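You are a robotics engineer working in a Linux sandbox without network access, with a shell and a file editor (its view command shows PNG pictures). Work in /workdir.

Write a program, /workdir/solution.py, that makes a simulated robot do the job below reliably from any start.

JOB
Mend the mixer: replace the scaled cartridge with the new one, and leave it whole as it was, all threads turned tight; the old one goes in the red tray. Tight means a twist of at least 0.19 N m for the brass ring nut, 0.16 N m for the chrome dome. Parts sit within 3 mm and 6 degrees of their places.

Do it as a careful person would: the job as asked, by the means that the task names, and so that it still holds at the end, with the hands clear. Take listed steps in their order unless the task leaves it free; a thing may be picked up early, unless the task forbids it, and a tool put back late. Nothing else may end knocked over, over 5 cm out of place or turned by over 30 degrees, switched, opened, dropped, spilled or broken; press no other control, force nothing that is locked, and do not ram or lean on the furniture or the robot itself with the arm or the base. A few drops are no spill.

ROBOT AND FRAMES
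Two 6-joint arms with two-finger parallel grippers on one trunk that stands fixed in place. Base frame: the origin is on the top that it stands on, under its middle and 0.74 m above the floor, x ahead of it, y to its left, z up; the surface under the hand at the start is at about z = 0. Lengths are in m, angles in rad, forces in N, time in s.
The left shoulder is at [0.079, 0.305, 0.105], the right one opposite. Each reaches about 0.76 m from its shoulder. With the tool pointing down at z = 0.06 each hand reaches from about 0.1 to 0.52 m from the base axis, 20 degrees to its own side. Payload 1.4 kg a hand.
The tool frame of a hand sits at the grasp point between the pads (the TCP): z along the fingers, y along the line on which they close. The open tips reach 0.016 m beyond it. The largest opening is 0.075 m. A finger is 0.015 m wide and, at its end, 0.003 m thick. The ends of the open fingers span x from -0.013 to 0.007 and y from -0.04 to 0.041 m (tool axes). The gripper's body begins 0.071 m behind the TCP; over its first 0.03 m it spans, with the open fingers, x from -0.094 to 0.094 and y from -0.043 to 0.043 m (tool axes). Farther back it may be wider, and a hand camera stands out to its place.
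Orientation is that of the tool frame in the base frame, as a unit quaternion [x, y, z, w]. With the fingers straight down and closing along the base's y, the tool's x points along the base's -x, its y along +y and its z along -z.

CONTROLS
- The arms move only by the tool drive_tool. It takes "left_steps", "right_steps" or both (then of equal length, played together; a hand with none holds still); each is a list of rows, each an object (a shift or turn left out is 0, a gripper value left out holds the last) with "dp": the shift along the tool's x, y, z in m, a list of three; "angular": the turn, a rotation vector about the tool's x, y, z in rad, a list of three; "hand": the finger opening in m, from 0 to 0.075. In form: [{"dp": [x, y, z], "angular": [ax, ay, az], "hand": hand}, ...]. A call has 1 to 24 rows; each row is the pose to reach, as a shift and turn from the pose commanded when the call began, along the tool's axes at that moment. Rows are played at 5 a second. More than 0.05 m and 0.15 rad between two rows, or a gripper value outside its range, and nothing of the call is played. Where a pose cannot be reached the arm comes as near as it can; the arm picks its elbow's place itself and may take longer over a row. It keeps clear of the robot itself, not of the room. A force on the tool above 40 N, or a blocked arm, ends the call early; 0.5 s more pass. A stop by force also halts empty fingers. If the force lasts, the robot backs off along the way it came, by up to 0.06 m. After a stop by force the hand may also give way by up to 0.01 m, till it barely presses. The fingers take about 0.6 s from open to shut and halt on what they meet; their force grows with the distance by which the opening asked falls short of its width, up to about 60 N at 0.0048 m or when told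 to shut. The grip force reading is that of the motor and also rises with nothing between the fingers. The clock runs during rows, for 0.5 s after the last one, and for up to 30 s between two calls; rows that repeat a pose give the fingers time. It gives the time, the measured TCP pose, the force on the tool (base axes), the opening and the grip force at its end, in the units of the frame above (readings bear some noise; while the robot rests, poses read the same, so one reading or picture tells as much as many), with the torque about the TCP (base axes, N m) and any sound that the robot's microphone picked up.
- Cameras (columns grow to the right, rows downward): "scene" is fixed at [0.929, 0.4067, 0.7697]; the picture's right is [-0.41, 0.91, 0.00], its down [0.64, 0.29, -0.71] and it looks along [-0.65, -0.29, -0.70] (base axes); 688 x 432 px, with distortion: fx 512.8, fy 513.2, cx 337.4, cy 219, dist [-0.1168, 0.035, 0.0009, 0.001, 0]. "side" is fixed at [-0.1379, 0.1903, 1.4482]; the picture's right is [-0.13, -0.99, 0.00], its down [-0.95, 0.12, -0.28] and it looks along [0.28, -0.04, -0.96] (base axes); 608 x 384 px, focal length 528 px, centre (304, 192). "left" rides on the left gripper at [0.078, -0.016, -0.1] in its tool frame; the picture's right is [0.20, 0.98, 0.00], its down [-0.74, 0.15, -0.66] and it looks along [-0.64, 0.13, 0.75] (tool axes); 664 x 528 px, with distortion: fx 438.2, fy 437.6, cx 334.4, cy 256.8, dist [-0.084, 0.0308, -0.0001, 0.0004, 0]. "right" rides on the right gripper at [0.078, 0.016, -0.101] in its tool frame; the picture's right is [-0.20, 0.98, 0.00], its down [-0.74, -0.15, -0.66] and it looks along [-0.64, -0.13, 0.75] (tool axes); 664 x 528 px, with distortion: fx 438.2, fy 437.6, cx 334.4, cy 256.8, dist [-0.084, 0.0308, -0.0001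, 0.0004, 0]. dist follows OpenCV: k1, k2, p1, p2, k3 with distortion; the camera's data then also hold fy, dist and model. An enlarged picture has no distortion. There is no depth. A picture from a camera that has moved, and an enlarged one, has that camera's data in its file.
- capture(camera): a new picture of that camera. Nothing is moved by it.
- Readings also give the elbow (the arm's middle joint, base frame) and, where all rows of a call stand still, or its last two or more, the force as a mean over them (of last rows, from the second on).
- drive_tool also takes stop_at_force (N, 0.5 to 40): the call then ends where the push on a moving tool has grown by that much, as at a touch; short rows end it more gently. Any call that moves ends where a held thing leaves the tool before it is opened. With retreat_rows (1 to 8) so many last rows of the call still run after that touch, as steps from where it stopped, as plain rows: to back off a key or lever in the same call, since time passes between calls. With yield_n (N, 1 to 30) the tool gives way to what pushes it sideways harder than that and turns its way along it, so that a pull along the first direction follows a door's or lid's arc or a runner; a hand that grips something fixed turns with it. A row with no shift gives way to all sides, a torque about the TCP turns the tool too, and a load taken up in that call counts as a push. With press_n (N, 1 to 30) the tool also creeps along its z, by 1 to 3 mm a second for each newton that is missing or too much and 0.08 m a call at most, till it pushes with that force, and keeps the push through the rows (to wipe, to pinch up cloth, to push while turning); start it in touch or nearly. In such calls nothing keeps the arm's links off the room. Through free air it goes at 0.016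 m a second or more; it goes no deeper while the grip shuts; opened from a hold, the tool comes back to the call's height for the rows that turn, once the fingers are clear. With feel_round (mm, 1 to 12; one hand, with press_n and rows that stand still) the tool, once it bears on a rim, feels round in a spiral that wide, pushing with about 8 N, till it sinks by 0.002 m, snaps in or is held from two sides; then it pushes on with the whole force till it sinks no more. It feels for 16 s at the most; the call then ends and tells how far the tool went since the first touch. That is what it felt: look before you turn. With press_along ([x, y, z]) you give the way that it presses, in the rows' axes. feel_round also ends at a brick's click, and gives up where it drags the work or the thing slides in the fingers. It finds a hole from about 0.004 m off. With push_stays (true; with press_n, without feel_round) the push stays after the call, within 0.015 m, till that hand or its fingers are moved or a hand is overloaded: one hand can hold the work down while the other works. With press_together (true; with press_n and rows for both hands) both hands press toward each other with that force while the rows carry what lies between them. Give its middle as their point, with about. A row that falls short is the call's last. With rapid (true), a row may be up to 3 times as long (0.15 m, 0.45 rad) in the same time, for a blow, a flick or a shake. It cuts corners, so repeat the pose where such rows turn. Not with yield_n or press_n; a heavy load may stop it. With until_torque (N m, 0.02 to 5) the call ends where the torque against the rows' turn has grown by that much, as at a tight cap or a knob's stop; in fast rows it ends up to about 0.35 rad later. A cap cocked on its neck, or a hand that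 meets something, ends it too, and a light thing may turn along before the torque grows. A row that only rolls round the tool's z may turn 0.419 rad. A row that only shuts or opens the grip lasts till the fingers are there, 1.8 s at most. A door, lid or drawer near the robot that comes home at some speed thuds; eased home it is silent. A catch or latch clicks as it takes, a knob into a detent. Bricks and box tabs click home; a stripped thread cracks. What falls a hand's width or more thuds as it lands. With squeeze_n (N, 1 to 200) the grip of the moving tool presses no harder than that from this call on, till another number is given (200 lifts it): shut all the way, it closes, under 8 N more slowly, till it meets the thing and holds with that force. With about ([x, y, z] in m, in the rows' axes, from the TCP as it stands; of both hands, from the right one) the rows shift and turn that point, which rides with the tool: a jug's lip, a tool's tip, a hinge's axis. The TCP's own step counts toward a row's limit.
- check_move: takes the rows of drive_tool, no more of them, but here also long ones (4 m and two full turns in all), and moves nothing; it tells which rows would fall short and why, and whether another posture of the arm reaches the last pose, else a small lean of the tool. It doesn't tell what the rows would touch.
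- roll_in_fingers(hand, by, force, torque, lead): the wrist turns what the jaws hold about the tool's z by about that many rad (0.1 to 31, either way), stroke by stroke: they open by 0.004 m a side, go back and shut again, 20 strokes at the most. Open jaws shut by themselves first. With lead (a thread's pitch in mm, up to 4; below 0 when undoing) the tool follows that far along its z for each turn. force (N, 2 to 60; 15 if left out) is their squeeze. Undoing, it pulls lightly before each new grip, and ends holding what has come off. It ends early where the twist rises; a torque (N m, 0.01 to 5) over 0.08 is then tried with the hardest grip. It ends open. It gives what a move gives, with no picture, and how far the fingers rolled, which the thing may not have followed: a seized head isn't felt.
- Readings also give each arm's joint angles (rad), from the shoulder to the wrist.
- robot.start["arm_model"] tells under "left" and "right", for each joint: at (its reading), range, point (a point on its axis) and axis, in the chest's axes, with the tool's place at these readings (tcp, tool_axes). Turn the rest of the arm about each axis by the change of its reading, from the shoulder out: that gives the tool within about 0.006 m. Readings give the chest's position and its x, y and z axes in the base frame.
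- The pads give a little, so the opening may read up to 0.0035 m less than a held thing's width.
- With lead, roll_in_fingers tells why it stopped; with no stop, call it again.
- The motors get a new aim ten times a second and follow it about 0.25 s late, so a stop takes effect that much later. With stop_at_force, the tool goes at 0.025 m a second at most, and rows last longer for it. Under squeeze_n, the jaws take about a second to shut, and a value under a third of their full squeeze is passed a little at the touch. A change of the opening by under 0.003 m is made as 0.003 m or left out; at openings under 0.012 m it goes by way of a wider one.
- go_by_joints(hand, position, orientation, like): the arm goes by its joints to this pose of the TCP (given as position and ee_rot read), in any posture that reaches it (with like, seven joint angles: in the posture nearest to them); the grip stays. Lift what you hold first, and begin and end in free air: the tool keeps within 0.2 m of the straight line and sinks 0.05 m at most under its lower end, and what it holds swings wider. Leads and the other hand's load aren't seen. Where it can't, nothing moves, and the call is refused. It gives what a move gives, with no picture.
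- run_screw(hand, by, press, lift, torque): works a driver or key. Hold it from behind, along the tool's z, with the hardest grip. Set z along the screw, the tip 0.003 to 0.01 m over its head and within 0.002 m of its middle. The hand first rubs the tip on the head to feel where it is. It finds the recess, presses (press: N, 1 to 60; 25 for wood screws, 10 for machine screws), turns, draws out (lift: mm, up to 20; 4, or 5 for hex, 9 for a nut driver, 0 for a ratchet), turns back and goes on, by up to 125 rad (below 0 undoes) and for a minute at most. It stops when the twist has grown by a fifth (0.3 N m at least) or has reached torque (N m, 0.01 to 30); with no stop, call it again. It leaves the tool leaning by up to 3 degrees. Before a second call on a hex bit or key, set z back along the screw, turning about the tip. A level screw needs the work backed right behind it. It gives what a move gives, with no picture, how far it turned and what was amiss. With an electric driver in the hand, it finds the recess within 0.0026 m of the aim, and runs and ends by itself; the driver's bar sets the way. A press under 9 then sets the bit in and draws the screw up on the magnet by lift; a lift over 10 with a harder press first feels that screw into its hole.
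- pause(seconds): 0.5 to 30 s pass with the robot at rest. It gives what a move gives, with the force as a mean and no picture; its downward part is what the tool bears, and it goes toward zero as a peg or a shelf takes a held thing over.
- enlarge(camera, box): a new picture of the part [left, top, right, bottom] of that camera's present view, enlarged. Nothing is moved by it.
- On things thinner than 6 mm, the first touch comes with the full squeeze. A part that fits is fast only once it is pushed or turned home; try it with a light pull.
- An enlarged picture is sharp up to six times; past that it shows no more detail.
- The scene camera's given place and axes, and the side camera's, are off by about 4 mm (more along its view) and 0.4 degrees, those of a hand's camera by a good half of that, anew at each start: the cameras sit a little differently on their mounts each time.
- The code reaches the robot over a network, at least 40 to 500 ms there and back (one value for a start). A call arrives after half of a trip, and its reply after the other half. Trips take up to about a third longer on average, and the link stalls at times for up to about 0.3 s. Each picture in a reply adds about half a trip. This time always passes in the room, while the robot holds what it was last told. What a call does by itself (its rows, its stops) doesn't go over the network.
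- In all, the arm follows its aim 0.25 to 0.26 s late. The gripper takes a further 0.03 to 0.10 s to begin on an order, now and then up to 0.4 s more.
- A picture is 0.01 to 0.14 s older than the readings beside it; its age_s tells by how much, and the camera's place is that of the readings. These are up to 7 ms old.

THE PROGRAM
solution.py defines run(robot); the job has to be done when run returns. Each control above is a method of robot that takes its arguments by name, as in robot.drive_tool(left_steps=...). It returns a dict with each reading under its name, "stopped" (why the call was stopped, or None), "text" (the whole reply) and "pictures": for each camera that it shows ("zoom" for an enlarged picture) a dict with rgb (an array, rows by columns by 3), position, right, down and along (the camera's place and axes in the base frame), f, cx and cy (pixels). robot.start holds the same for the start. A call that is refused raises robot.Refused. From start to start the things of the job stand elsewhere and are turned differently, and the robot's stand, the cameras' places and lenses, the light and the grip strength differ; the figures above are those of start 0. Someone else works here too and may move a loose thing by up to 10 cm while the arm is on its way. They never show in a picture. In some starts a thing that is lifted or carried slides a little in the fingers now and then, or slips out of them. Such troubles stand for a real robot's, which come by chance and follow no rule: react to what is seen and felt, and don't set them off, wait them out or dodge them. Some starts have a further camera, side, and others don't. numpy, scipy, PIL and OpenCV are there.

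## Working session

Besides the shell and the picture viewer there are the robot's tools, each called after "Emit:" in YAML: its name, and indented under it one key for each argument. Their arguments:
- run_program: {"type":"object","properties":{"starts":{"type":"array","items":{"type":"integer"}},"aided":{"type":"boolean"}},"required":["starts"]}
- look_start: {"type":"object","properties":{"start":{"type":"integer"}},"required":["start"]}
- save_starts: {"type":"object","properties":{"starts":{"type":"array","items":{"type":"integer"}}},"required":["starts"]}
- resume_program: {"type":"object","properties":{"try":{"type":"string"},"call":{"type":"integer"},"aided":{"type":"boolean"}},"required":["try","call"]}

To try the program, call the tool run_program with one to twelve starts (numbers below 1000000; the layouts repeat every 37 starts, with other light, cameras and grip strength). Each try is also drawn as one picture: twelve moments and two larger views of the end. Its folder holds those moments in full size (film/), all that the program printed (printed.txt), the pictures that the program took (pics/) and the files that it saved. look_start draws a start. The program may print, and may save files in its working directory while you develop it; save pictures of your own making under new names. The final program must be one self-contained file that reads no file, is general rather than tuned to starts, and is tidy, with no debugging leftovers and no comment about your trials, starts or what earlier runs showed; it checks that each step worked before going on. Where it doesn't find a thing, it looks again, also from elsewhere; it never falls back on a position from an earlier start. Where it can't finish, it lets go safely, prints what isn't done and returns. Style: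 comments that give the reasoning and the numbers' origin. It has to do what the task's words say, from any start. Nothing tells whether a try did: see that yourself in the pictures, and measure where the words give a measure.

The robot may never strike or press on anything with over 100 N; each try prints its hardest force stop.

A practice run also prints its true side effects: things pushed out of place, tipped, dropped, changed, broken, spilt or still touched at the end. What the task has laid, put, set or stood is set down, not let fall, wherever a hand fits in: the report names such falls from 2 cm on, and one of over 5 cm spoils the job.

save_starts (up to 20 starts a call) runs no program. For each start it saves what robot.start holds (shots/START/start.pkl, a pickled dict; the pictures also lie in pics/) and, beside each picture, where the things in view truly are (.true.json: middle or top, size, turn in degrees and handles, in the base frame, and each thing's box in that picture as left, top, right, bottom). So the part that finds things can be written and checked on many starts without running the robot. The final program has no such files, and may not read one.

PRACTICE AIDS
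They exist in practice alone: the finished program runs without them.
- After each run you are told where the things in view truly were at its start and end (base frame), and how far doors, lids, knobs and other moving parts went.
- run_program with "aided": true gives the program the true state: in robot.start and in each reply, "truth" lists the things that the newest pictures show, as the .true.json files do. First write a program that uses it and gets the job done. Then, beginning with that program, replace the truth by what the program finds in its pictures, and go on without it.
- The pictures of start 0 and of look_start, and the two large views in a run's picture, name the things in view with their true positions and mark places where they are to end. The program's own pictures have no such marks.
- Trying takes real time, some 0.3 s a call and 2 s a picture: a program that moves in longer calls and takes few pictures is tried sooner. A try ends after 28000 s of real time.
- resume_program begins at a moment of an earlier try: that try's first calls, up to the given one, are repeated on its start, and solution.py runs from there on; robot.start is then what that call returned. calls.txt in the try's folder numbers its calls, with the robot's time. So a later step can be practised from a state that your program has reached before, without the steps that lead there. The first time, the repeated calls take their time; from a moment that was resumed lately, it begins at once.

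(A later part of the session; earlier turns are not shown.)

View /workdir/runs/024_start20/film.png

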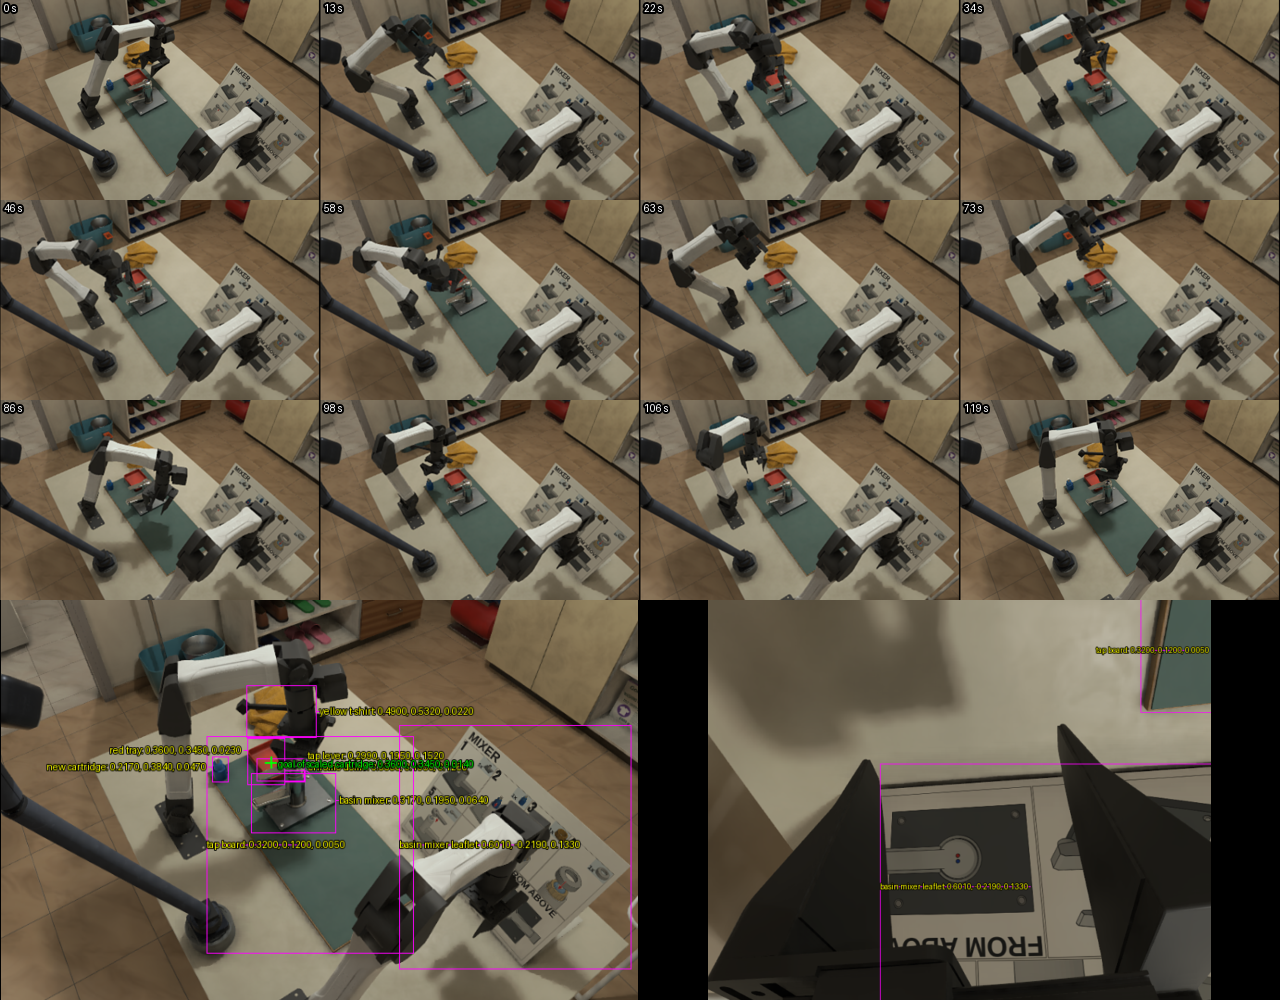

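```bash
cd /workdir && ls -la . src old runs | head -150 && cat src/p1_base.py
```

```text
.:
total 1912
drwxr-xr-x  8 agent agent    4096 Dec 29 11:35 .
drwxr-xr-x 22 root  root     4096 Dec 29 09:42 ..
-rw-r--r--  1 agent agent    2309 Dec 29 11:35 c1.py
-rw-r--r--  1 agent agent     666 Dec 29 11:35 dev_common.py
-rw-r--r--  1 agent agent    4896 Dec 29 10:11 lib1.py
-rw-r--r--  1 agent agent    5328 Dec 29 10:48 lib2.py
-rw-r--r--  1 agent agent 1833515 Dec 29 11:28 m.png
-rw-r--r--  1 agent agent     721 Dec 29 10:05 mk.py
-rw-r--r--  1 agent agent    1622 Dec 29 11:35 mock.py
-rw-r--r--  1 agent agent     660 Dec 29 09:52 mont.py
drwxr-xr-x  2 agent agent    4096 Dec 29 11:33 old
drwxr-xr-x  2 agent agent    4096 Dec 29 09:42 pics
drwxr-xr-x 34 agent agent    4096 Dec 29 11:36 runs
drwxr-xr-x 39 agent agent    4096 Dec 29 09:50 shots
-rw-r--r--  1 agent agent   26376 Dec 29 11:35 solution.py
drwxr-xr-x  2 agent agent    4096 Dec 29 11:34 src
drwxr-xr-x  3 agent agent    4096 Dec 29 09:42 start0
-rw-r--r--  1 agent agent     907 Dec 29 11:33 t1.py
-rw-r--r--  1 agent agent     438 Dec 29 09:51 tab.py
-rw-r--r--  1 agent agent    2113 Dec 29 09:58 vis.py
-rw-r--r--  1 agent agent     540 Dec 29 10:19 x12.pkl
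-rw-r--r--  1 agent agent     574 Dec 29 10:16 x13.pkl
-rw-r--r--  1 agent agent     574 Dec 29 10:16 x14.pkl

old:
total 84332
drwxr-xr-x 2 agent agent     4096 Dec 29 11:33 .
drwxr-xr-x 8 agent agent     4096 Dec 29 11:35 ..
-rw-r--r-- 1 agent agent     2428 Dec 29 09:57 ana1.py
-rw-r--r-- 1 agent agent     4435 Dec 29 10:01 ana2.py
-rw-r--r-- 1 agent agent     4309 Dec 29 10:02 ana3.py
-rw-r--r-- 1 agent agent     5903 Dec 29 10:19 ana4.py
-rw-r--r-- 1 agent agent 28734226 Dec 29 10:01 cal12.pkl
-rw-r--r-- 1 agent agent 28747309 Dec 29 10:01 cal13.pkl
-rw-r--r-- 1 agent agent 28740990 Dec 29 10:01 cal14.pkl
-rw-r--r-- 1 agent agent      688 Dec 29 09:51 e1.py
-rw-r--r-- 1 agent agent      813 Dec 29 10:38 e10.py
-rw-r--r-- 1 agent agent      731 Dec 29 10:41 e11.py
-rw-r--r-- 1 agent agent     1320 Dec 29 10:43 e12.py
-rw-r--r-- 1 agent agent     1119 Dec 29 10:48 e13.py
-rw-r--r-- 1 agent agent      888 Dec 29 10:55 e14.py
-rw-r--r-- 1 agent agent      642 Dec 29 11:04 e15.py
-rw-r--r-- 1 agent agent     2052 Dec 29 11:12 e16.py
-rw-r--r-- 1 agent agent     1434 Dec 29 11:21 e17.py
-rw-r--r-- 1 agent agent     1907 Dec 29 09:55 e2.py
-rw-r--r-- 1 agent agent     1474 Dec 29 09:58 e3.py
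-rw-r--r-- 1 agent agent      996 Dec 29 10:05 e4.py
-rw-r--r-- 1 agent agent     1143 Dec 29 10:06 e5.py
-rw-r--r-- 1 agent agent      848 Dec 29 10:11 e6.py
-rw-r--r-- 1 agent agent     1364 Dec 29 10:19 e7.py
-rw-r--r-- 1 agent agent     1250 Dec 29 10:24 e8.py
-rw-r--r-- 1 agent agent      928 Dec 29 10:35 e9.py
-rw-r--r-- 1 agent agent     2130 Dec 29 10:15 fing.py
-rw-r--r-- 1 agent agent     2208 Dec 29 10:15 fing2.py
-rw-r--r-- 1 agent agent     2338 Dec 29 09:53 kin.py
-rw-r--r-- 1 agent agent     1956 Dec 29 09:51 lib0.py
-rw-r--r-- 1 agent agent      839 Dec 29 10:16 t.py

runs:
total 136
drwxr-xr-x 34 agent agent 4096 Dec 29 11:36 .
drwxr-xr-x  8 agent agent 4096 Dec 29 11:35 ..
drwxr-xr-x  3 agent agent 4096 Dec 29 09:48 002_start1
drwxr-xr-x  4 agent agent 4096 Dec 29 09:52 004_start12
drwxr-xr-x  4 agent agent 4096 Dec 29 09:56 005_start12
drwxr-xr-x  4 agent agent 4096 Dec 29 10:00 006_start12
drwxr-xr-x  4 agent agent 4096 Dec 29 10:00 006_start13
drwxr-xr-x  4 agent agent 4096 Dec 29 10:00 006_start14
drwxr-xr-x  4 agent agent 4096 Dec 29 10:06 007_start12
drwxr-xr-x  4 agent agent 4096 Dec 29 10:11 008_start12
drwxr-xr-x  4 agent agent 4096 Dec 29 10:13 009_start12
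drwxr-xr-x  4 agent agent 4096 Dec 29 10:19 010_start12
drwxr-xr-x  4 agent agent 4096 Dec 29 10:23 011_start12
drwxr-xr-x  4 agent agent 4096 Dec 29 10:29 012_start12
drwxr-xr-x  4 agent agent 4096 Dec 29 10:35 013_start12
drwxr-xr-x  4 agent agent 4096 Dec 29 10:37 014_start12
drwxr-xr-x  4 agent agent 4096 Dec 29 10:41 015_start12
drwxr-xr-x  4 agent agent 4096 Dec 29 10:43 016_start12
drwxr-xr-x  4 agent agent 4096 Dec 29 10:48 017_start12
drwxr-xr-x  4 agent agent 4096 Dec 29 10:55 018_start12
drwxr-xr-x  4 agent agent 4096 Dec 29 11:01 019_start12
drwxr-xr-x  4 agent agent 4096 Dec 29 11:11 020_start12
drwxr-xr-x  4 agent agent 4096 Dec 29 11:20 021_start12
drwxr-xr-x  4 agent agent 4096 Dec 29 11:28 022_start12
drwxr-xr-x  4 agent agent 4096 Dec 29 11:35 023_start0
drwxr-xr-x  4 agent agent 4096 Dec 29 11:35 023_start3
drwxr-xr-x  4 agent agent 4096 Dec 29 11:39 024_start0
drwxr-xr-x  4 agent agent 4096 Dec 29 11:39 024_start20
drwxr-xr-x  4 agent agent 4096 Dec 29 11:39 024_start27
drwxr-xr-x  4 agent agent 4096 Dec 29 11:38 024_start3
drwxr-xr-x  4 agent agent 4096 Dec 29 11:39 024_start32
drwxr-xr-x  4 agent agent 4096 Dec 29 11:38 024_start33
drwxr-xr-x  4 agent agent 4096 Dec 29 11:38 024_start7
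drwxr-xr-x  4 agent agent 4096 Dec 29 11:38 024_start9

src:
total 36
drwxr-xr-x 2 agent agent  4096 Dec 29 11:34 .
drwxr-xr-x 8 agent agent  4096 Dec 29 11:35 ..
-rw-r--r-- 1 agent agent 21165 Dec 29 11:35 p1_base.py
-rw-r--r-- 1 agent agent  2236 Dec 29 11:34 p2_views.py
"""Mend the mixer: swap its scaled cartridge for the new one and put it together again.

The left hand does all the work, guided by its own camera.  The joint readings are some
degrees off, so the arm is first calibrated against the board and the mixer's base plate.
After that each part is measured in a picture right before it is gripped, and once more in
the fingers before it is fitted.  Lengths are in m, angles in rad, unless said otherwise.
"""
import math

import cv2
import numpy as np
from scipy.spatial import ConvexHull
from scipy.spatial.transform import Rotation

MM = 1e-3
UP = np.array([0.0, 0.0, 1.0])


class GiveUp(Exception):
    """The job cannot go on."""


# ---------------------------------------------------------------------------- geometry

def unit(v):
    v = np.asarray(v, float)
    return v / (np.linalg.norm(v, axis=-1, keepdims=True) + 1e-12)


def wrap(angle, period=2 * math.pi):
    return (angle + period / 2) % period - period / 2


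def turn(vector):
    """Rotation matrix of a rotation vector."""
    return cv2.Rodrigues(np.asarray(vector, float))[0]


def rotvec(matrix):
    return Rotation.from_matrix(matrix).as_rotvec()


def heading(yaw):
    return np.array([math.cos(yaw), math.sin(yaw), 0.0])


def gap(a, b):
    """Distance between two points, seen from above."""
    return math.hypot(a[0] - b[0], a[1] - b[1])


class Pose:
    """A rigid placement: position p and rotation matrix R."""

    def __init__(self, p=(0, 0, 0), R=None):
        self.p = np.array(p, float)
        self.R = np.eye(3) if R is None else np.array(R, float)

    def __matmul__(self, other):
        return Pose(self.p + self.R @ other.p, self.R @ other.R)

    def __call__(self, points):
        return np.asarray(points, float) @ self.R.T + self.p

    def inv(self):
        return Pose(-self.R.T @ self.p, self.R.T)

    def shifted(self, by):
        return Pose(self.p + by, self.R)

    def raised(self, by):
        return self.shifted(by * UP)

    def turned(self, vector, about=None):
        """Turned by a rotation vector about a point (its own origin if none is given)."""
        about = self.p if about is None else about
        R = turn(vector)
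        return Pose(about + R @ (self.p - about), R @ self.R)

    def toward(self, other, share):
        return Pose(self.p + share * (other.p - self.p),
                    turn(share * rotvec(other.R @ self.R.T)) @ self.R)

    def offset(self, other):
        """Distance and angle to another pose."""
        return np.linalg.norm(other.p - self.p), np.linalg.norm(rotvec(other.R @ self.R.T))

    @property
    def yaw(self):
        return math.atan2(self.R[1, 0], self.R[0, 0])

    @property
    def tilt(self):
        return math.acos(np.clip(self.R[2, 2], -1, 1))


def standing(p, yaw=0.0):
    return Pose(p, turn(yaw * UP))


def pointing_down(p, yaw, lean=0.0):
    """Tool pose with the fingers down, leaning toward `yaw`, the way its camera then looks."""
    return Pose(p, turn(yaw * UP) @ turn([0, -lean, 0]) @ np.diag([-1.0, 1.0, -1.0]))


def box(x, y, z):
    """Corners of the box with these ranges."""
    return np.array([(a, b, c) for a in x for b in y for c in z], float)


class Solid:
    """Convex hull of some points, for tests of what hides or touches what."""

    def __init__(self, points):
        self.points = np.array(points, float)
        planes = np.unique(np.round(ConvexHull(self.points).equations, 6), axis=0)
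        self.normals, self.levels = planes[:, :3], planes[:, 3]

    def distance(self, points):
        """A lower bound of each point's distance; negative inside."""
        return (points @ self.normals.T + self.levels).max(1)

    def hides(self, eye, points, grown=0.0):
        """Which lines of sight pass through the solid, grown by that much all round."""
        outside = self.normals @ eye + self.levels - grown
        rate = (points - eye) @ self.normals.T
        with np.errstate(divide='ignore', invalid='ignore'):
            crossing = -outside / rate
        enter = np.where(rate < 0, crossing, 0.0).max(1)
        leave = np.where(rate >= 0, crossing, 1.0).min(1)
        return np.maximum(enter, 0.0) < np.minimum(leave, 1.0)


# ---------------------------------------------------------------------------- the arm

TIP = 16.5 * MM     # how far the finger tips reach past the TCP
OPEN = 0.075

# One finger, in mm and tool axes, y counted outward from its pad.  Traced in the hand
# camera's pictures: the outer front edge, and the pad's tip and slanting back edge.
FINGER_OUTER = np.array([(6.4, 3.4, 13.1), (6.8, 7.7, -12.8), (6.9, 23.2, -50.2)]) * MM
FINGER_INNER = np.array([(6.2, 0.0, 13.8), (-7.1, 0.0, 13.9), (-50.0, 2.2, -36.5)]) * MM


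def hand_solids(width):
    """Fingers, their brackets, the gripper's body and the camera, in the tool frame."""
    waist = [(7, 0, -13), (7, 7.7, -13), (-30, 0, -13), (-30, 7.7, -13)]
    end = waist + box((-7, 6.5), (0, 3.4), (14,)).tolist()
    root = waist + box((-62, 7), (1, 23), (-50,)).tolist()
    bracket = box((-92, 8), (0, 24), (-75, -48))
    solids = [Solid((np.array(piece) * MM + [0, width / 2, 0]) * [1, side, 1])
              for side in (-1, 1) for piece in (end, root, bracket)]
    solids.append(Solid(box((-94, 22), (-62, 62), (-160, -70)) * MM))
    solids.append(Solid(box((20, 105), (-43, 12), (-135, -76)) * MM))
    return solids


class Kinematics:
    """Forward and inverse kinematics of the six moving joints, from the robot's arm model."""

    def __init__(self, start, side):
        model = start['arm_model'][side]
        chest = Pose(start['chest position'], np.array(start['chest axes']).T)
        self.moving = [i for i, (low, high) in enumerate(model['range']) if high > low]
        self.home = np.array(model['at'])[self.moving]
        self.limits = np.array(model['range'])[self.moving]
        self.points = chest(np.array(model['point'])[self.moving])
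        self.axes = unit(np.array(model['axis'])[self.moving] @ chest.R.T)
        self.tool = chest @ Pose(model['tcp'], turn(rotvec(np.array(model['tool_axes']).T)))

    def forward(self, q):
        """Tool pose, and a point and the direction of each joint's axis."""
        R, shift = np.eye(3), np.zeros(3)
        points, axes = np.empty((6, 3)), np.empty((6, 3))
        for i in range(6):
            points[i], axes[i] = R @ self.points[i] + shift, R @ self.axes[i]
            R = R @ turn(self.axes[i] * (q[i] - self.home[i]))
            shift = points[i] - R @ self.points[i]
        return Pose(shift, R) @ self.tool, points, axes

    def inverse(self, goal, seed):
        """Joint angles near the seed that give this pose, limits aside; None if there are none."""
        q = np.array(seed, float)
        for _ in range(30):
            pose, points, axes = self.forward(q)
            error = np.r_[goal.p - pose.p, rotvec(goal.R @ pose.R.T)]
            if np.abs(error).max() < 1e-5:
                return q
            jacobian = np.r_[np.cross(axes, pose.p - points).T, axes.T]
            step = np.linalg.solve(jacobian.T @ jacobian + 1e-6 * np.eye(6), jacobian.T @ error)
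            q += step * min(1.0, 0.5 / np.abs(step).max())
        return None

    def room(self, q):
        """How far each joint is from its nearer limit."""
        return np.minimum(q - self.limits[:, 0], self.limits[:, 1] - q)

    def weight(self, q):
        """Gravity torque on each joint.  Rough link masses (kg) do: the sag per N m is fitted."""
        pose, at, axes = self.forward(q)
        centres = np.array([(at[1] + at[2]) / 2, (at[2] + at[3]) / 2, (at[3] + at[4]) / 2,
                            at[5], pose([-0.045, 0, -0.09])])
        loads = np.outer([1.4, 1.0, 0.5, 0.4, 0.8], -9.81 * UP)
        moments = np.cross(centres[None] - at[:, None], loads[None])
        return (np.einsum('jk,jlk->jl', axes, moments) * np.triu(np.ones((6, 5)), -1)).sum(1)


class Arm:
    """One arm, moved in true poses: each is turned into readings through the error model.

    The model (`errors`) holds each joint's offset and sag per N m, a shift and turn of the
    hand on the wrist, and the height and tilt of the arm's foot.
    """
    OFFSET, SAG, HAND_SHIFT, HAND_TURN, FOOT = (
        slice(0, 6), slice(6, 12), slice(12, 15), slice(15, 18), slice(18, 21))
    PITCH = 3           # the wrist joint that limits how high the hand can point straight down
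    ROW = 0.04, 0.13    # longest row used, a little under the 0.05 m and 0.15 rad allowed

    def __init__(self, robot, side):
        self.robot, self.side = robot, side
        self.kin = Kinematics(robot.start, side)
        self.errors = np.zeros(21)
        self.given_mount = self.kin.tool.inv() @ camera_pose(robot.start['pictures'][side])
        self.mount = self.given_mount
        self.heard = ''
        self.take(robot.start)
        self.aim = self.read        # the pose that the next rows count from

    def locate(self, read, angles):
        q = self.kin.inverse(read, angles)
        self.read, self.q = read, angles if q is None else q

    def take(self, reply):
        side = self.side
        axes = Rotation.from_quat(reply[side + '_ee_rot']).as_matrix()
        self.locate(Pose(reply[side + '_position'], axes),
                    np.array(reply[side + '_joint angles'])[self.kin.moving])
        self.width = reply[side + '_width']
        self.force = np.array(reply.get(side + '_mean force', reply[side + '_ft_force']))
        self.torque = np.array(reply[side + '_wrist_torque'])
        self.stopped = reply.get('stopped')
        self.heard += str(reply.get('heard') or '')

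    def frames(self):
        """The foot's and the hand's share of the error model, as poses."""
        height, roll, pitch = self.errors[self.FOOT]
        return (Pose(height * UP, turn([roll, pitch, 0])),
                Pose(self.errors[self.HAND_SHIFT], turn(self.errors[self.HAND_TURN])))

    def bend(self, q):
        return self.errors[self.OFFSET] + self.errors[self.SAG] * self.kin.weight(q)

    def pose_at(self, q):
        foot, hand = self.frames()
        return foot @ self.kin.forward(q + self.bend(q))[0] @ hand

    @property
    def pose(self):
        """Where the tool truly is."""
        return self.pose_at(self.q)

    @property
    def goal(self):
        """Where the tool is told to be; it differs from `pose` while the hand presses."""
        return self.pose_at(self.kin.inverse(self.aim, self.q))

    def joints_for(self, pose, seed=None):
        """Readings at which the tool truly has this pose, limits aside."""
        foot, hand = self.frames()
        bent = self.kin.inverse(foot.inv() @ pose @ hand.inv(),
                                self.kin.home if seed is None else seed)
        return None if bent is None else bent - self.bend(bent - self.errors[self.OFFSET])

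    def reaches(self, pose, spare=0.02):
        q = self.joints_for(pose)
        return q is not None and self.kin.room(q).min() > spare

    def bearing(self, point):
        """Direction from the shoulder to a point."""
        away = point - self.kin.points[0]
        return math.atan2(away[1], away[0])

    def leaned(self, pose):
        """The pose, leaned outward about the TCP just as far as the wrist needs."""
        across = np.cross(heading(self.bearing(pose.p)), UP)
        q = None
        for _ in range(12):
            q = self.joints_for(pose, q)
            short = 0.1 if q is None else 0.03 - self.kin.room(q)[self.PITCH]
            if short < 0.002:
                break
            pose = pose.turned(across * min(0.6 * short, 0.15))
        return pose

    def play(self, joints, hand=None, **options):
        """Drive through these readings, one row each; False if the robot stopped on the way."""
        if any(q is None or self.kin.room(q).min() < -0.005 for q in joints):
            raise GiveUp('a move is out of reach')
        poses = [self.kin.forward(q)[0] for q in joints]
        for first in range(0, len(poses), 24):
            rows = []
            for pose in poses[first:first + 24]:
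                step = self.aim.inv() @ pose
                rows.append({'dp': step.p.tolist(), 'angular': rotvec(step.R).tolist()})
                if hand is not None:
                    rows[-1]['hand'] = float(hand)
            self.take(self.robot.drive_tool(**{self.side + '_steps': rows}, **options))
            self.aim = self.read if self.stopped else pose
            if self.stopped:
                return False
        return True

    def follow(self, path, pace=ROW, rest=1, **options):
        """Drive along path(0..1), a curve of true poses, in rows no longer than `pace`."""
        probes = [path(share) for share in np.linspace(0, 1, 9)]
        longest = np.max([a.offset(b) for a, b in zip(probes, probes[1:])], axis=0)
        count = max(1, math.ceil(8 * (longest / pace).max() - 0.01))
        joints = [self.q]
        for i in range(count):
            joints.append(self.joints_for(path((i + 1) / count), joints[-1]))
        return self.play(joints[1:] + joints[-1:] * rest, **options)

    def push(self, goal, step=2 * MM, rest=2, **options):
        """A slow straight move that may end in contact; the soft joints then do the pressing."""
        start = self.goal
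        return self.follow(lambda share: start.toward(goal, share), (step, 0.03), rest, **options)

    def arrived(self, unhindered):
        """After a move through free air, count on from the measured pose, so errors don't add."""
        if not unhindered:
            raise GiveUp('the hand met something on its way')
        self.aim = self.read

    def move(self, goal, step=0.03, **options):
        """A straight move through free air, leaning where the wrist needs it."""
        start, goal = self.goal, self.leaned(goal)
        self.arrived(self.follow(lambda share: self.leaned(start.toward(goal, share)),
                                 (step, 0.1), **options))

    def settle(self, goal, within=0.6 * MM):
        """Move to a pose and make up for the joints' friction, which leaves the tool short."""
        goal = self.leaned(goal)
        for _ in range(4):
            self.move(goal, step=0.01)
            distance, angle = self.pose.offset(goal)
            if distance < within and angle < 0.012:
                break

    def swing(self, q):
        """Go to a posture by the joints, the fingers lifted so as not to dip on the way."""
        start = self.kin.inverse(self.aim, self.q)
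        floor = min(self.pose.p[2], self.pose_at(q).p[2], 0.23) - 2 * MM
        for lift in np.arange(0, 1, 0.1):
            def path(share):
                bow = np.eye(6)[self.PITCH] * lift * math.sin(math.pi * share)
                return self.pose_at(start + share * (q - start) - bow)
            if all(path(share).p[2] > floor for share in np.linspace(0, 1, 13)):
                break
        self.arrived(self.follow(path, (0.035, 0.12), rest=2))

    def fingers(self, width, squeeze=200):
        """Open or shut the fingers where the hand is; returns the opening reached."""
        rows = [{'hand': float(width)}] * 4
        self.take(self.robot.drive_tool(**{self.side + '_steps': rows}, squeeze_n=squeeze))
        if self.stopped:
            self.aim = self.read
        return self.width

    def look(self, at=None, radius=0.0):
        """A picture from the hand camera: all of it, or enlarged round a ball at that place."""
        if at is None:
            picture = self.robot.capture(camera=self.side)['pictures'][self.side]
        else:
            reply = self.robot.enlarge(camera=self.side, box=self.window(at, radius))
            picture = reply['pictures']['zoom']
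        # The arm may have crept on since its last reading; the picture's own pose tells.
        self.locate(camera_pose(picture) @ self.given_mount.inv(), self.q)
        return View(picture, self)

    def window(self, at, radius):
        lens = self.robot.start['pictures'][self.side]
        size = np.array(lens['rgb'].shape[1::-1])
        x, y, depth = (self.pose @ self.mount).inv()(at)
        depth = max(depth, 0.05)
        half = np.clip(lens['f'] * radius / depth / size[1], 0.1, 0.5) * size
        middle = np.array([lens['cx'], lens['cy']]) + lens['f'] * np.array([x, y]) / depth
        middle = np.clip(middle, half, size - half)
        return [int(round(v)) for v in np.r_[middle - half, middle + half]]


# ---------------------------------------------------------------------------- pictures

def camera_pose(picture):
    axes = np.array([picture['right'], picture['down'], picture['along']]).T
    return Pose(picture['position'], turn(rotvec(axes)))


class View:
    """A picture from the hand camera, with the state of the arm that took it."""

    def __init__(self, picture, arm):
        self.rgb = np.asarray(picture['rgb'])
        self.image = cv2.GaussianBlur(self.rgb.astype(np.float32), (0, 0), 0.8)
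        self.size = np.array(self.rgb.shape[1::-1])
        self.focal = np.array([picture['f'], picture.get('fy', picture['f'])], float)
        self.centre = np.array([picture['cx'], picture['cy']], float)
        self.distortion = np.array(picture.get('dist', np.zeros(5)), float)
        self.q, self.width = arm.q, arm.width
        self.tool, self.mount = arm.pose, arm.mount
        self.hand = hand_solids(arm.width)[:-1]

    @property
    def camera(self):
        return self.tool @ self.mount

    def project(self, points):
        local = self.camera.inv()(points)
        flat = local[..., :2] / np.maximum(local[..., 2:], 1e-3)
        x, y = flat[..., 0], flat[..., 1]
        k1, k2, p1, p2 = self.distortion[:4]
        r2 = np.minimum(x * x + y * y, 2.0)
        radial = 1 + k1 * r2 + k2 * r2 * r2
        bent = np.stack([x * radial + 2 * p1 * x * y + p2 * (r2 + 2 * x * x),
                         y * radial + 2 * p2 * x * y + p1 * (r2 + 2 * y * y)], -1)
        return self.centre + self.focal * bent

    def rays(self, pixels):
        matrix = np.diag([*self.focal, 1.0])
        matrix[:2, 2] = self.centre
        flat = cv2.undistortPoints(np.asarray(pixels, float).reshape(-1, 1, 2), matrix,
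                                   self.distortion).reshape(-1, 2)
        return np.c_[flat, np.ones(len(flat))] @ self.camera.R.T

    def on_level(self, pixels, z):
        rays, eye = self.rays(pixels), self.camera.p
        return eye + rays * ((z - eye[2]) / np.minimum(rays[:, 2], -0.05))[:, None]

    def sample(self, image, pixels):
        """Interpolated values of an image at any array of pixels."""
        flat = pixels.reshape(-1, 2).astype(np.float32)
        padded = np.r_[flat, np.zeros((512 - len(flat) % 512, 2), np.float32)]
        values = cv2.remap(image, padded.reshape(-1, 512, 2), None, cv2.INTER_LINEAR,
                           borderMode=cv2.BORDER_REPLICATE)
        return values.reshape(-1, *image.shape[2:])[:len(flat)].reshape(
            pixels.shape[:-1] + image.shape[2:])

    def framed(self, pixels, margin=3):
        return ((pixels > margin) & (pixels < self.size - 1 - margin)).all(-1)

    def sees(self, points, margin=3, clear=1.5 * MM):
        """Which points are in the picture, and not behind the hand itself."""
        seen = self.framed(self.project(points), margin) & (self.camera.inv()(points)[:, 2] > 0.03)
        local = self.tool.inv()(points)
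        for solid in self.hand:
            seen &= ~solid.hides(self.mount.p, local, clear)
        return seen

    def across(self, points, tangents):
        """Pixels of edge points, and the edges' unit normals in the picture."""
        pixels = self.project(points)
        along = unit(self.project(points + 0.2 * MM * tangents) - pixels)
        return pixels, np.stack([along[..., 1], -along[..., 0]], -1)

    def slopes(self, points, normals):
        """How far each pixel moves along its normal, per m that its point moves."""
        moved = self.project(points[:, None] + 0.1 * MM * np.eye(3))
        return np.einsum('nik,nk->ni', moved - self.project(points)[:, None], normals) / (0.1 * MM)

    def profiles(self, image, pixels, normals, reach, breadth=2):
        """The image's rise per pixel across each edge, at steps of half a pixel."""
        steps = np.arange(-reach - 1, reach + 1.01, 0.5)
        along = np.stack([-normals[:, 1], normals[:, 0]], -1)
        grid = (pixels[:, None, None] + steps[:, None, None] * normals[:, None, None]
                + np.arange(-breadth, breadth + 1)[:, None] * along[:, None, None])
        values = self.sample(image, grid).mean(2)
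        return steps[1:-1], values[:, 2:] - values[:, :-2]


def best_peaks(steps, rises, merit):
    """For each profile the peak of highest merit: its place, to a part of a pixel, and height."""
    peaks = (rises[:, 1:-1] >= rises[:, 2:]) & (rises[:, 1:-1] >= rises[:, :-2])
    index = np.argmax(peaks * merit[:, 1:-1], 1) + 1
    rows = np.arange(len(index))
    before, top, after = (rises[rows, index + i] for i in (-1, 0, 1))
    between = 0.25 * np.clip((before - after) / np.minimum(before - 2 * top + after, -1e-6), -1, 1)
    return steps[index] + between, top * peaks[rows, index - 1]
```

```bash
cd /workdir && cat src/p2_views.py dev_common.py c1.py mock.py
```

```text
# ---------------------------------------------------------------------------- where to look from

def postures(arm, toward, count, seed):
    """Random postures (as joint readings) with the hand over the table in a given direction."""
    rng = np.random.default_rng(seed)
    kin = arm.kin
    middle = np.array([kin.home[0] + arm.bearing(kin.tool.p) - toward, 0.0, 1.7, 1.25, math.pi / 2, 0.0])
    spread = np.array([0.7, 0.7, 0.6, 0.25, 0.7, 1.95])
    return [q for q in middle + spread * rng.uniform(-1, 1, (count, 6)) if kin.room(q).min() > 0.03]


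def foresee(arm, joints, points, allowed, margin=25):
    """The postures whose tool pose is allowed, and which of the points each would show."""
    view = View(arm.robot.start['pictures'][arm.side], arm)
    kept, shown = [], []
    for q in joints:
        view.tool = arm.pose_at(q)
        if allowed(view.tool):
            steep = unit(view.camera.p - points)[:, 2] > 0.55
            kept.append(q)
            shown.append(view.sees(points, margin, 3 * MM) & steep)
    return np.array(kept).reshape(-1, 6), np.array(shown).reshape(-1, len(points))


def covering(joints, shown, count):
    """A few postures that between them show as many of the points as they can."""
    worth, chosen = np.ones(shown.shape[1]), []
    for _ in range(min(count, len(joints))):
        best = np.argmax(shown @ worth)
        chosen.append(joints[best])
        worth[shown[best]] *= 0.2
    return chosen


def spread_out(joints, count):
    """Postures as unlike each other as possible; the roll counts less, for it varies most."""
    scaled = joints * [1, 1, 1, 2, 1, 0.4]
    apart, chosen = np.linalg.norm(scaled - scaled.mean(0), axis=1), []
    for _ in range(min(count, len(joints))):
        best = np.argmax(apart)
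        distance = np.linalg.norm(scaled - scaled[best], axis=1)
        apart = np.minimum(apart, distance) if chosen else distance
        chosen.append(joints[best])
    return chosen


def tour(start, joints):
    """The postures in an order that makes for short moves."""
    left, order = list(joints), []
    while left:
        start = left.pop(int(np.argmin([np.linalg.norm(q - start) for q in left])))
        order.append(start)
    return order

import pickle, time
np.set_printoptions(precision=3, suppress=True, linewidth=200)
LOG = []
def log_view(arm, reply, picture, tag):
    pic = {k: v for k, v in picture.items() if k != 'rgb'}
    pic['png'] = cv2.imencode('.png', np.ascontiguousarray(picture['rgb']))[1].tobytes()
    LOG.append(dict(pic=pic, q=arm.q, width=arm.width, tag=tag, truth=reply.get('truth'), errors=arm.errors.copy(), mount=(arm.mount.p, arm.mount.R), force=arm.force, t=reply.get('t')))
def save_log(robot, **more):
    S = dict(robot.start); S['pictures'] = {k: v for k, v in S['pictures'].items() if k == 'left'}
    pickle.dump(dict(start=S, log=LOG, **more), open('log.pkl', 'wb'))
def run(robot):
    arm = Arm(robot, 'left')
    t = [t for t in robot.start['truth'] if t['name'] == 'chrome dome']
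    M = np.array([0.335, 0.195, 0]) if robot.start['left_position'][0] > 0.35 else np.array([0.382, 0.247, 0])
    mixer = standing(M, math.pi if M[0] < 0.35 else math.radians(161))
    errs = []
    def snap(tag):
        r = robot.capture(camera='left'); arm.locate(camera_pose(r['pictures']['left']) @ arm.given_mount.inv(), arm.q); log_view(arm, r, r['pictures']['left'], tag)
    def go(q):
        arm.swing(q); want = arm.pose_at(q); errs.append(np.r_[(arm.pose.p - want.p) * 1e3, np.degrees(rotvec(arm.pose.R @ want.R.T))])
    try:
        arm.move(arm.pose.raised(0.015)); arm.move(Pose([*arm.pose.p[:2], 0.25], arm.pose.R))
        sh = arm.kin.points[0] * [1, 1, 0]
        grid = np.array([sh + r * heading(a) for r in np.arange(0.08, 0.45, 0.04) for a in np.arange(-1.3, 1.1, 0.03 / r)])
        J = sum((postures(arm, a, 1200, 1) for a in (-0.8, 0, 0.7)), [])
        J, S = foresee(arm, J, grid, lambda T: 0.25 < T.p[2] < 0.4 and 0.14 < gap(T.p, sh) < 0.28)
        ch = covering(J, S, 4); print(len(J), S.any(0).mean(), np.array(ch))
        for q in tour(arm.q, ch): go(q); snap('over')
        pts = mixer(np.r_[box((-0.08, 0.08), (-0.06, 0.06), (0.022,)), [[0, 0, 0.163]]])
        J, S = foresee(arm, postures(arm, arm.bearing(M), 9000, 2), pts, lambda T: 0.215 < T.p[2] < 0.3 and 0.14 < gap(T.p, sh) < gap(M, sh) + 0.03, 12)
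        J = J[S.sum(1) >= 4]; print(len(J))
        for q in tour(arm.q, spread_out(J, 18)): go(q); snap('high')
        b = arm.bearing(M)
        for off, yaws in (((-0.05, -0.15), (1.2, 0.4, -1.2)), ((-0.09, 0.17), (-1.2, -0.3, 1.2))):
            P = M + [*off, 0]
            arm.swing(arm.joints_for(arm.leaned(pointing_down(P + 0.21 * UP, yaws[0]))))
            for k, yaw in enumerate(yaws):
                arm.move(pointing_down(P + (0.15, 0.13, 0.15)[k] * UP, yaw), rest=2); snap('low')
            arm.move(pointing_down(P + 0.22 * UP, yaw))
        for yaw in (1.2, 0.3, -0.9, -1.8):
            arm.swing(arm.joints_for(arm.leaned(pointing_down(M + 0.205 * UP, yaw)))); snap('above')
    finally:
        errs = np.array(errs); print('track mean', errs.mean(0), 'sd', errs.std(0), 'max', abs(errs).max(0))
        save_log(robot)
"""kinematic stand-in for the robot: checks row limits only"""
import pickle,sys,numpy as np
from scipy.spatial.transform import Rotation as Ro
class Mock:
    class Refused(Exception): pass
    def __init__(s,st,G):
        s.start=pickle.load(open(f'/workdir/shots/{st}/start.pkl','rb')); s.start['truth']=[]; s.G=G
        s.kin=G['Kinematics'](s.start,'left'); s.q=s.kin.home.copy(); s.T=s.kin.tool; s.w=0.075; s.n=0; s.rows=0
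        s.mount=s.T.inv()@G['camera_pose'](s.start['pictures']['left'])
    def reply(s):
        q7=np.zeros(7); q7[s.kin.moving]=s.q
        return {'t':0,'stopped':None,'left_position':s.T.p,'left_ee_rot':Ro.from_matrix(s.T.R).as_quat(),'left_joint angles':q7,'left_width':s.w,'left_ft_force':[0,0,0],'left_wrist_torque':[0,0,0],'text':''}
    def drive_tool(s,left_steps,**kw):
        G=s.G; prev=G['Pose'](); k=3 if kw.get('rapid') else 1; s.n+=1; s.rows+=len(left_steps)
        for r in left_steps:
            P=G['Pose'](r.get('dp',[0,0,0]),G['turn'](r.get('angular',[0,0,0]))); d,a=prev.offset(P)
            assert d<=0.05*k and a<=0.15*k,(d,a); prev=P; s.w=r.get('hand',s.w)
            s.q=s.kin.inverse(s.T@P,s.q)
        s.T=s.T@prev; return s.reply()
    def capture(s,camera):
        C=s.T@s.mount; p=dict(s.start['pictures']['left'],position=C.p,right=C.R[:,0],down=C.R[:,1],along=C.R[:,2]); return {'pictures':{'left':p}}
if __name__=='__main__':
    import os; src=open('/workdir/solution.py').read(); os.chdir('/tmp')
    for st in sys.argv[1:]:
        G={}; exec(compile(src,'solution.py','exec'),G); m=Mock(int(st),G); G['run'](m); print('calls',m.n,'rows',m.rows)
```

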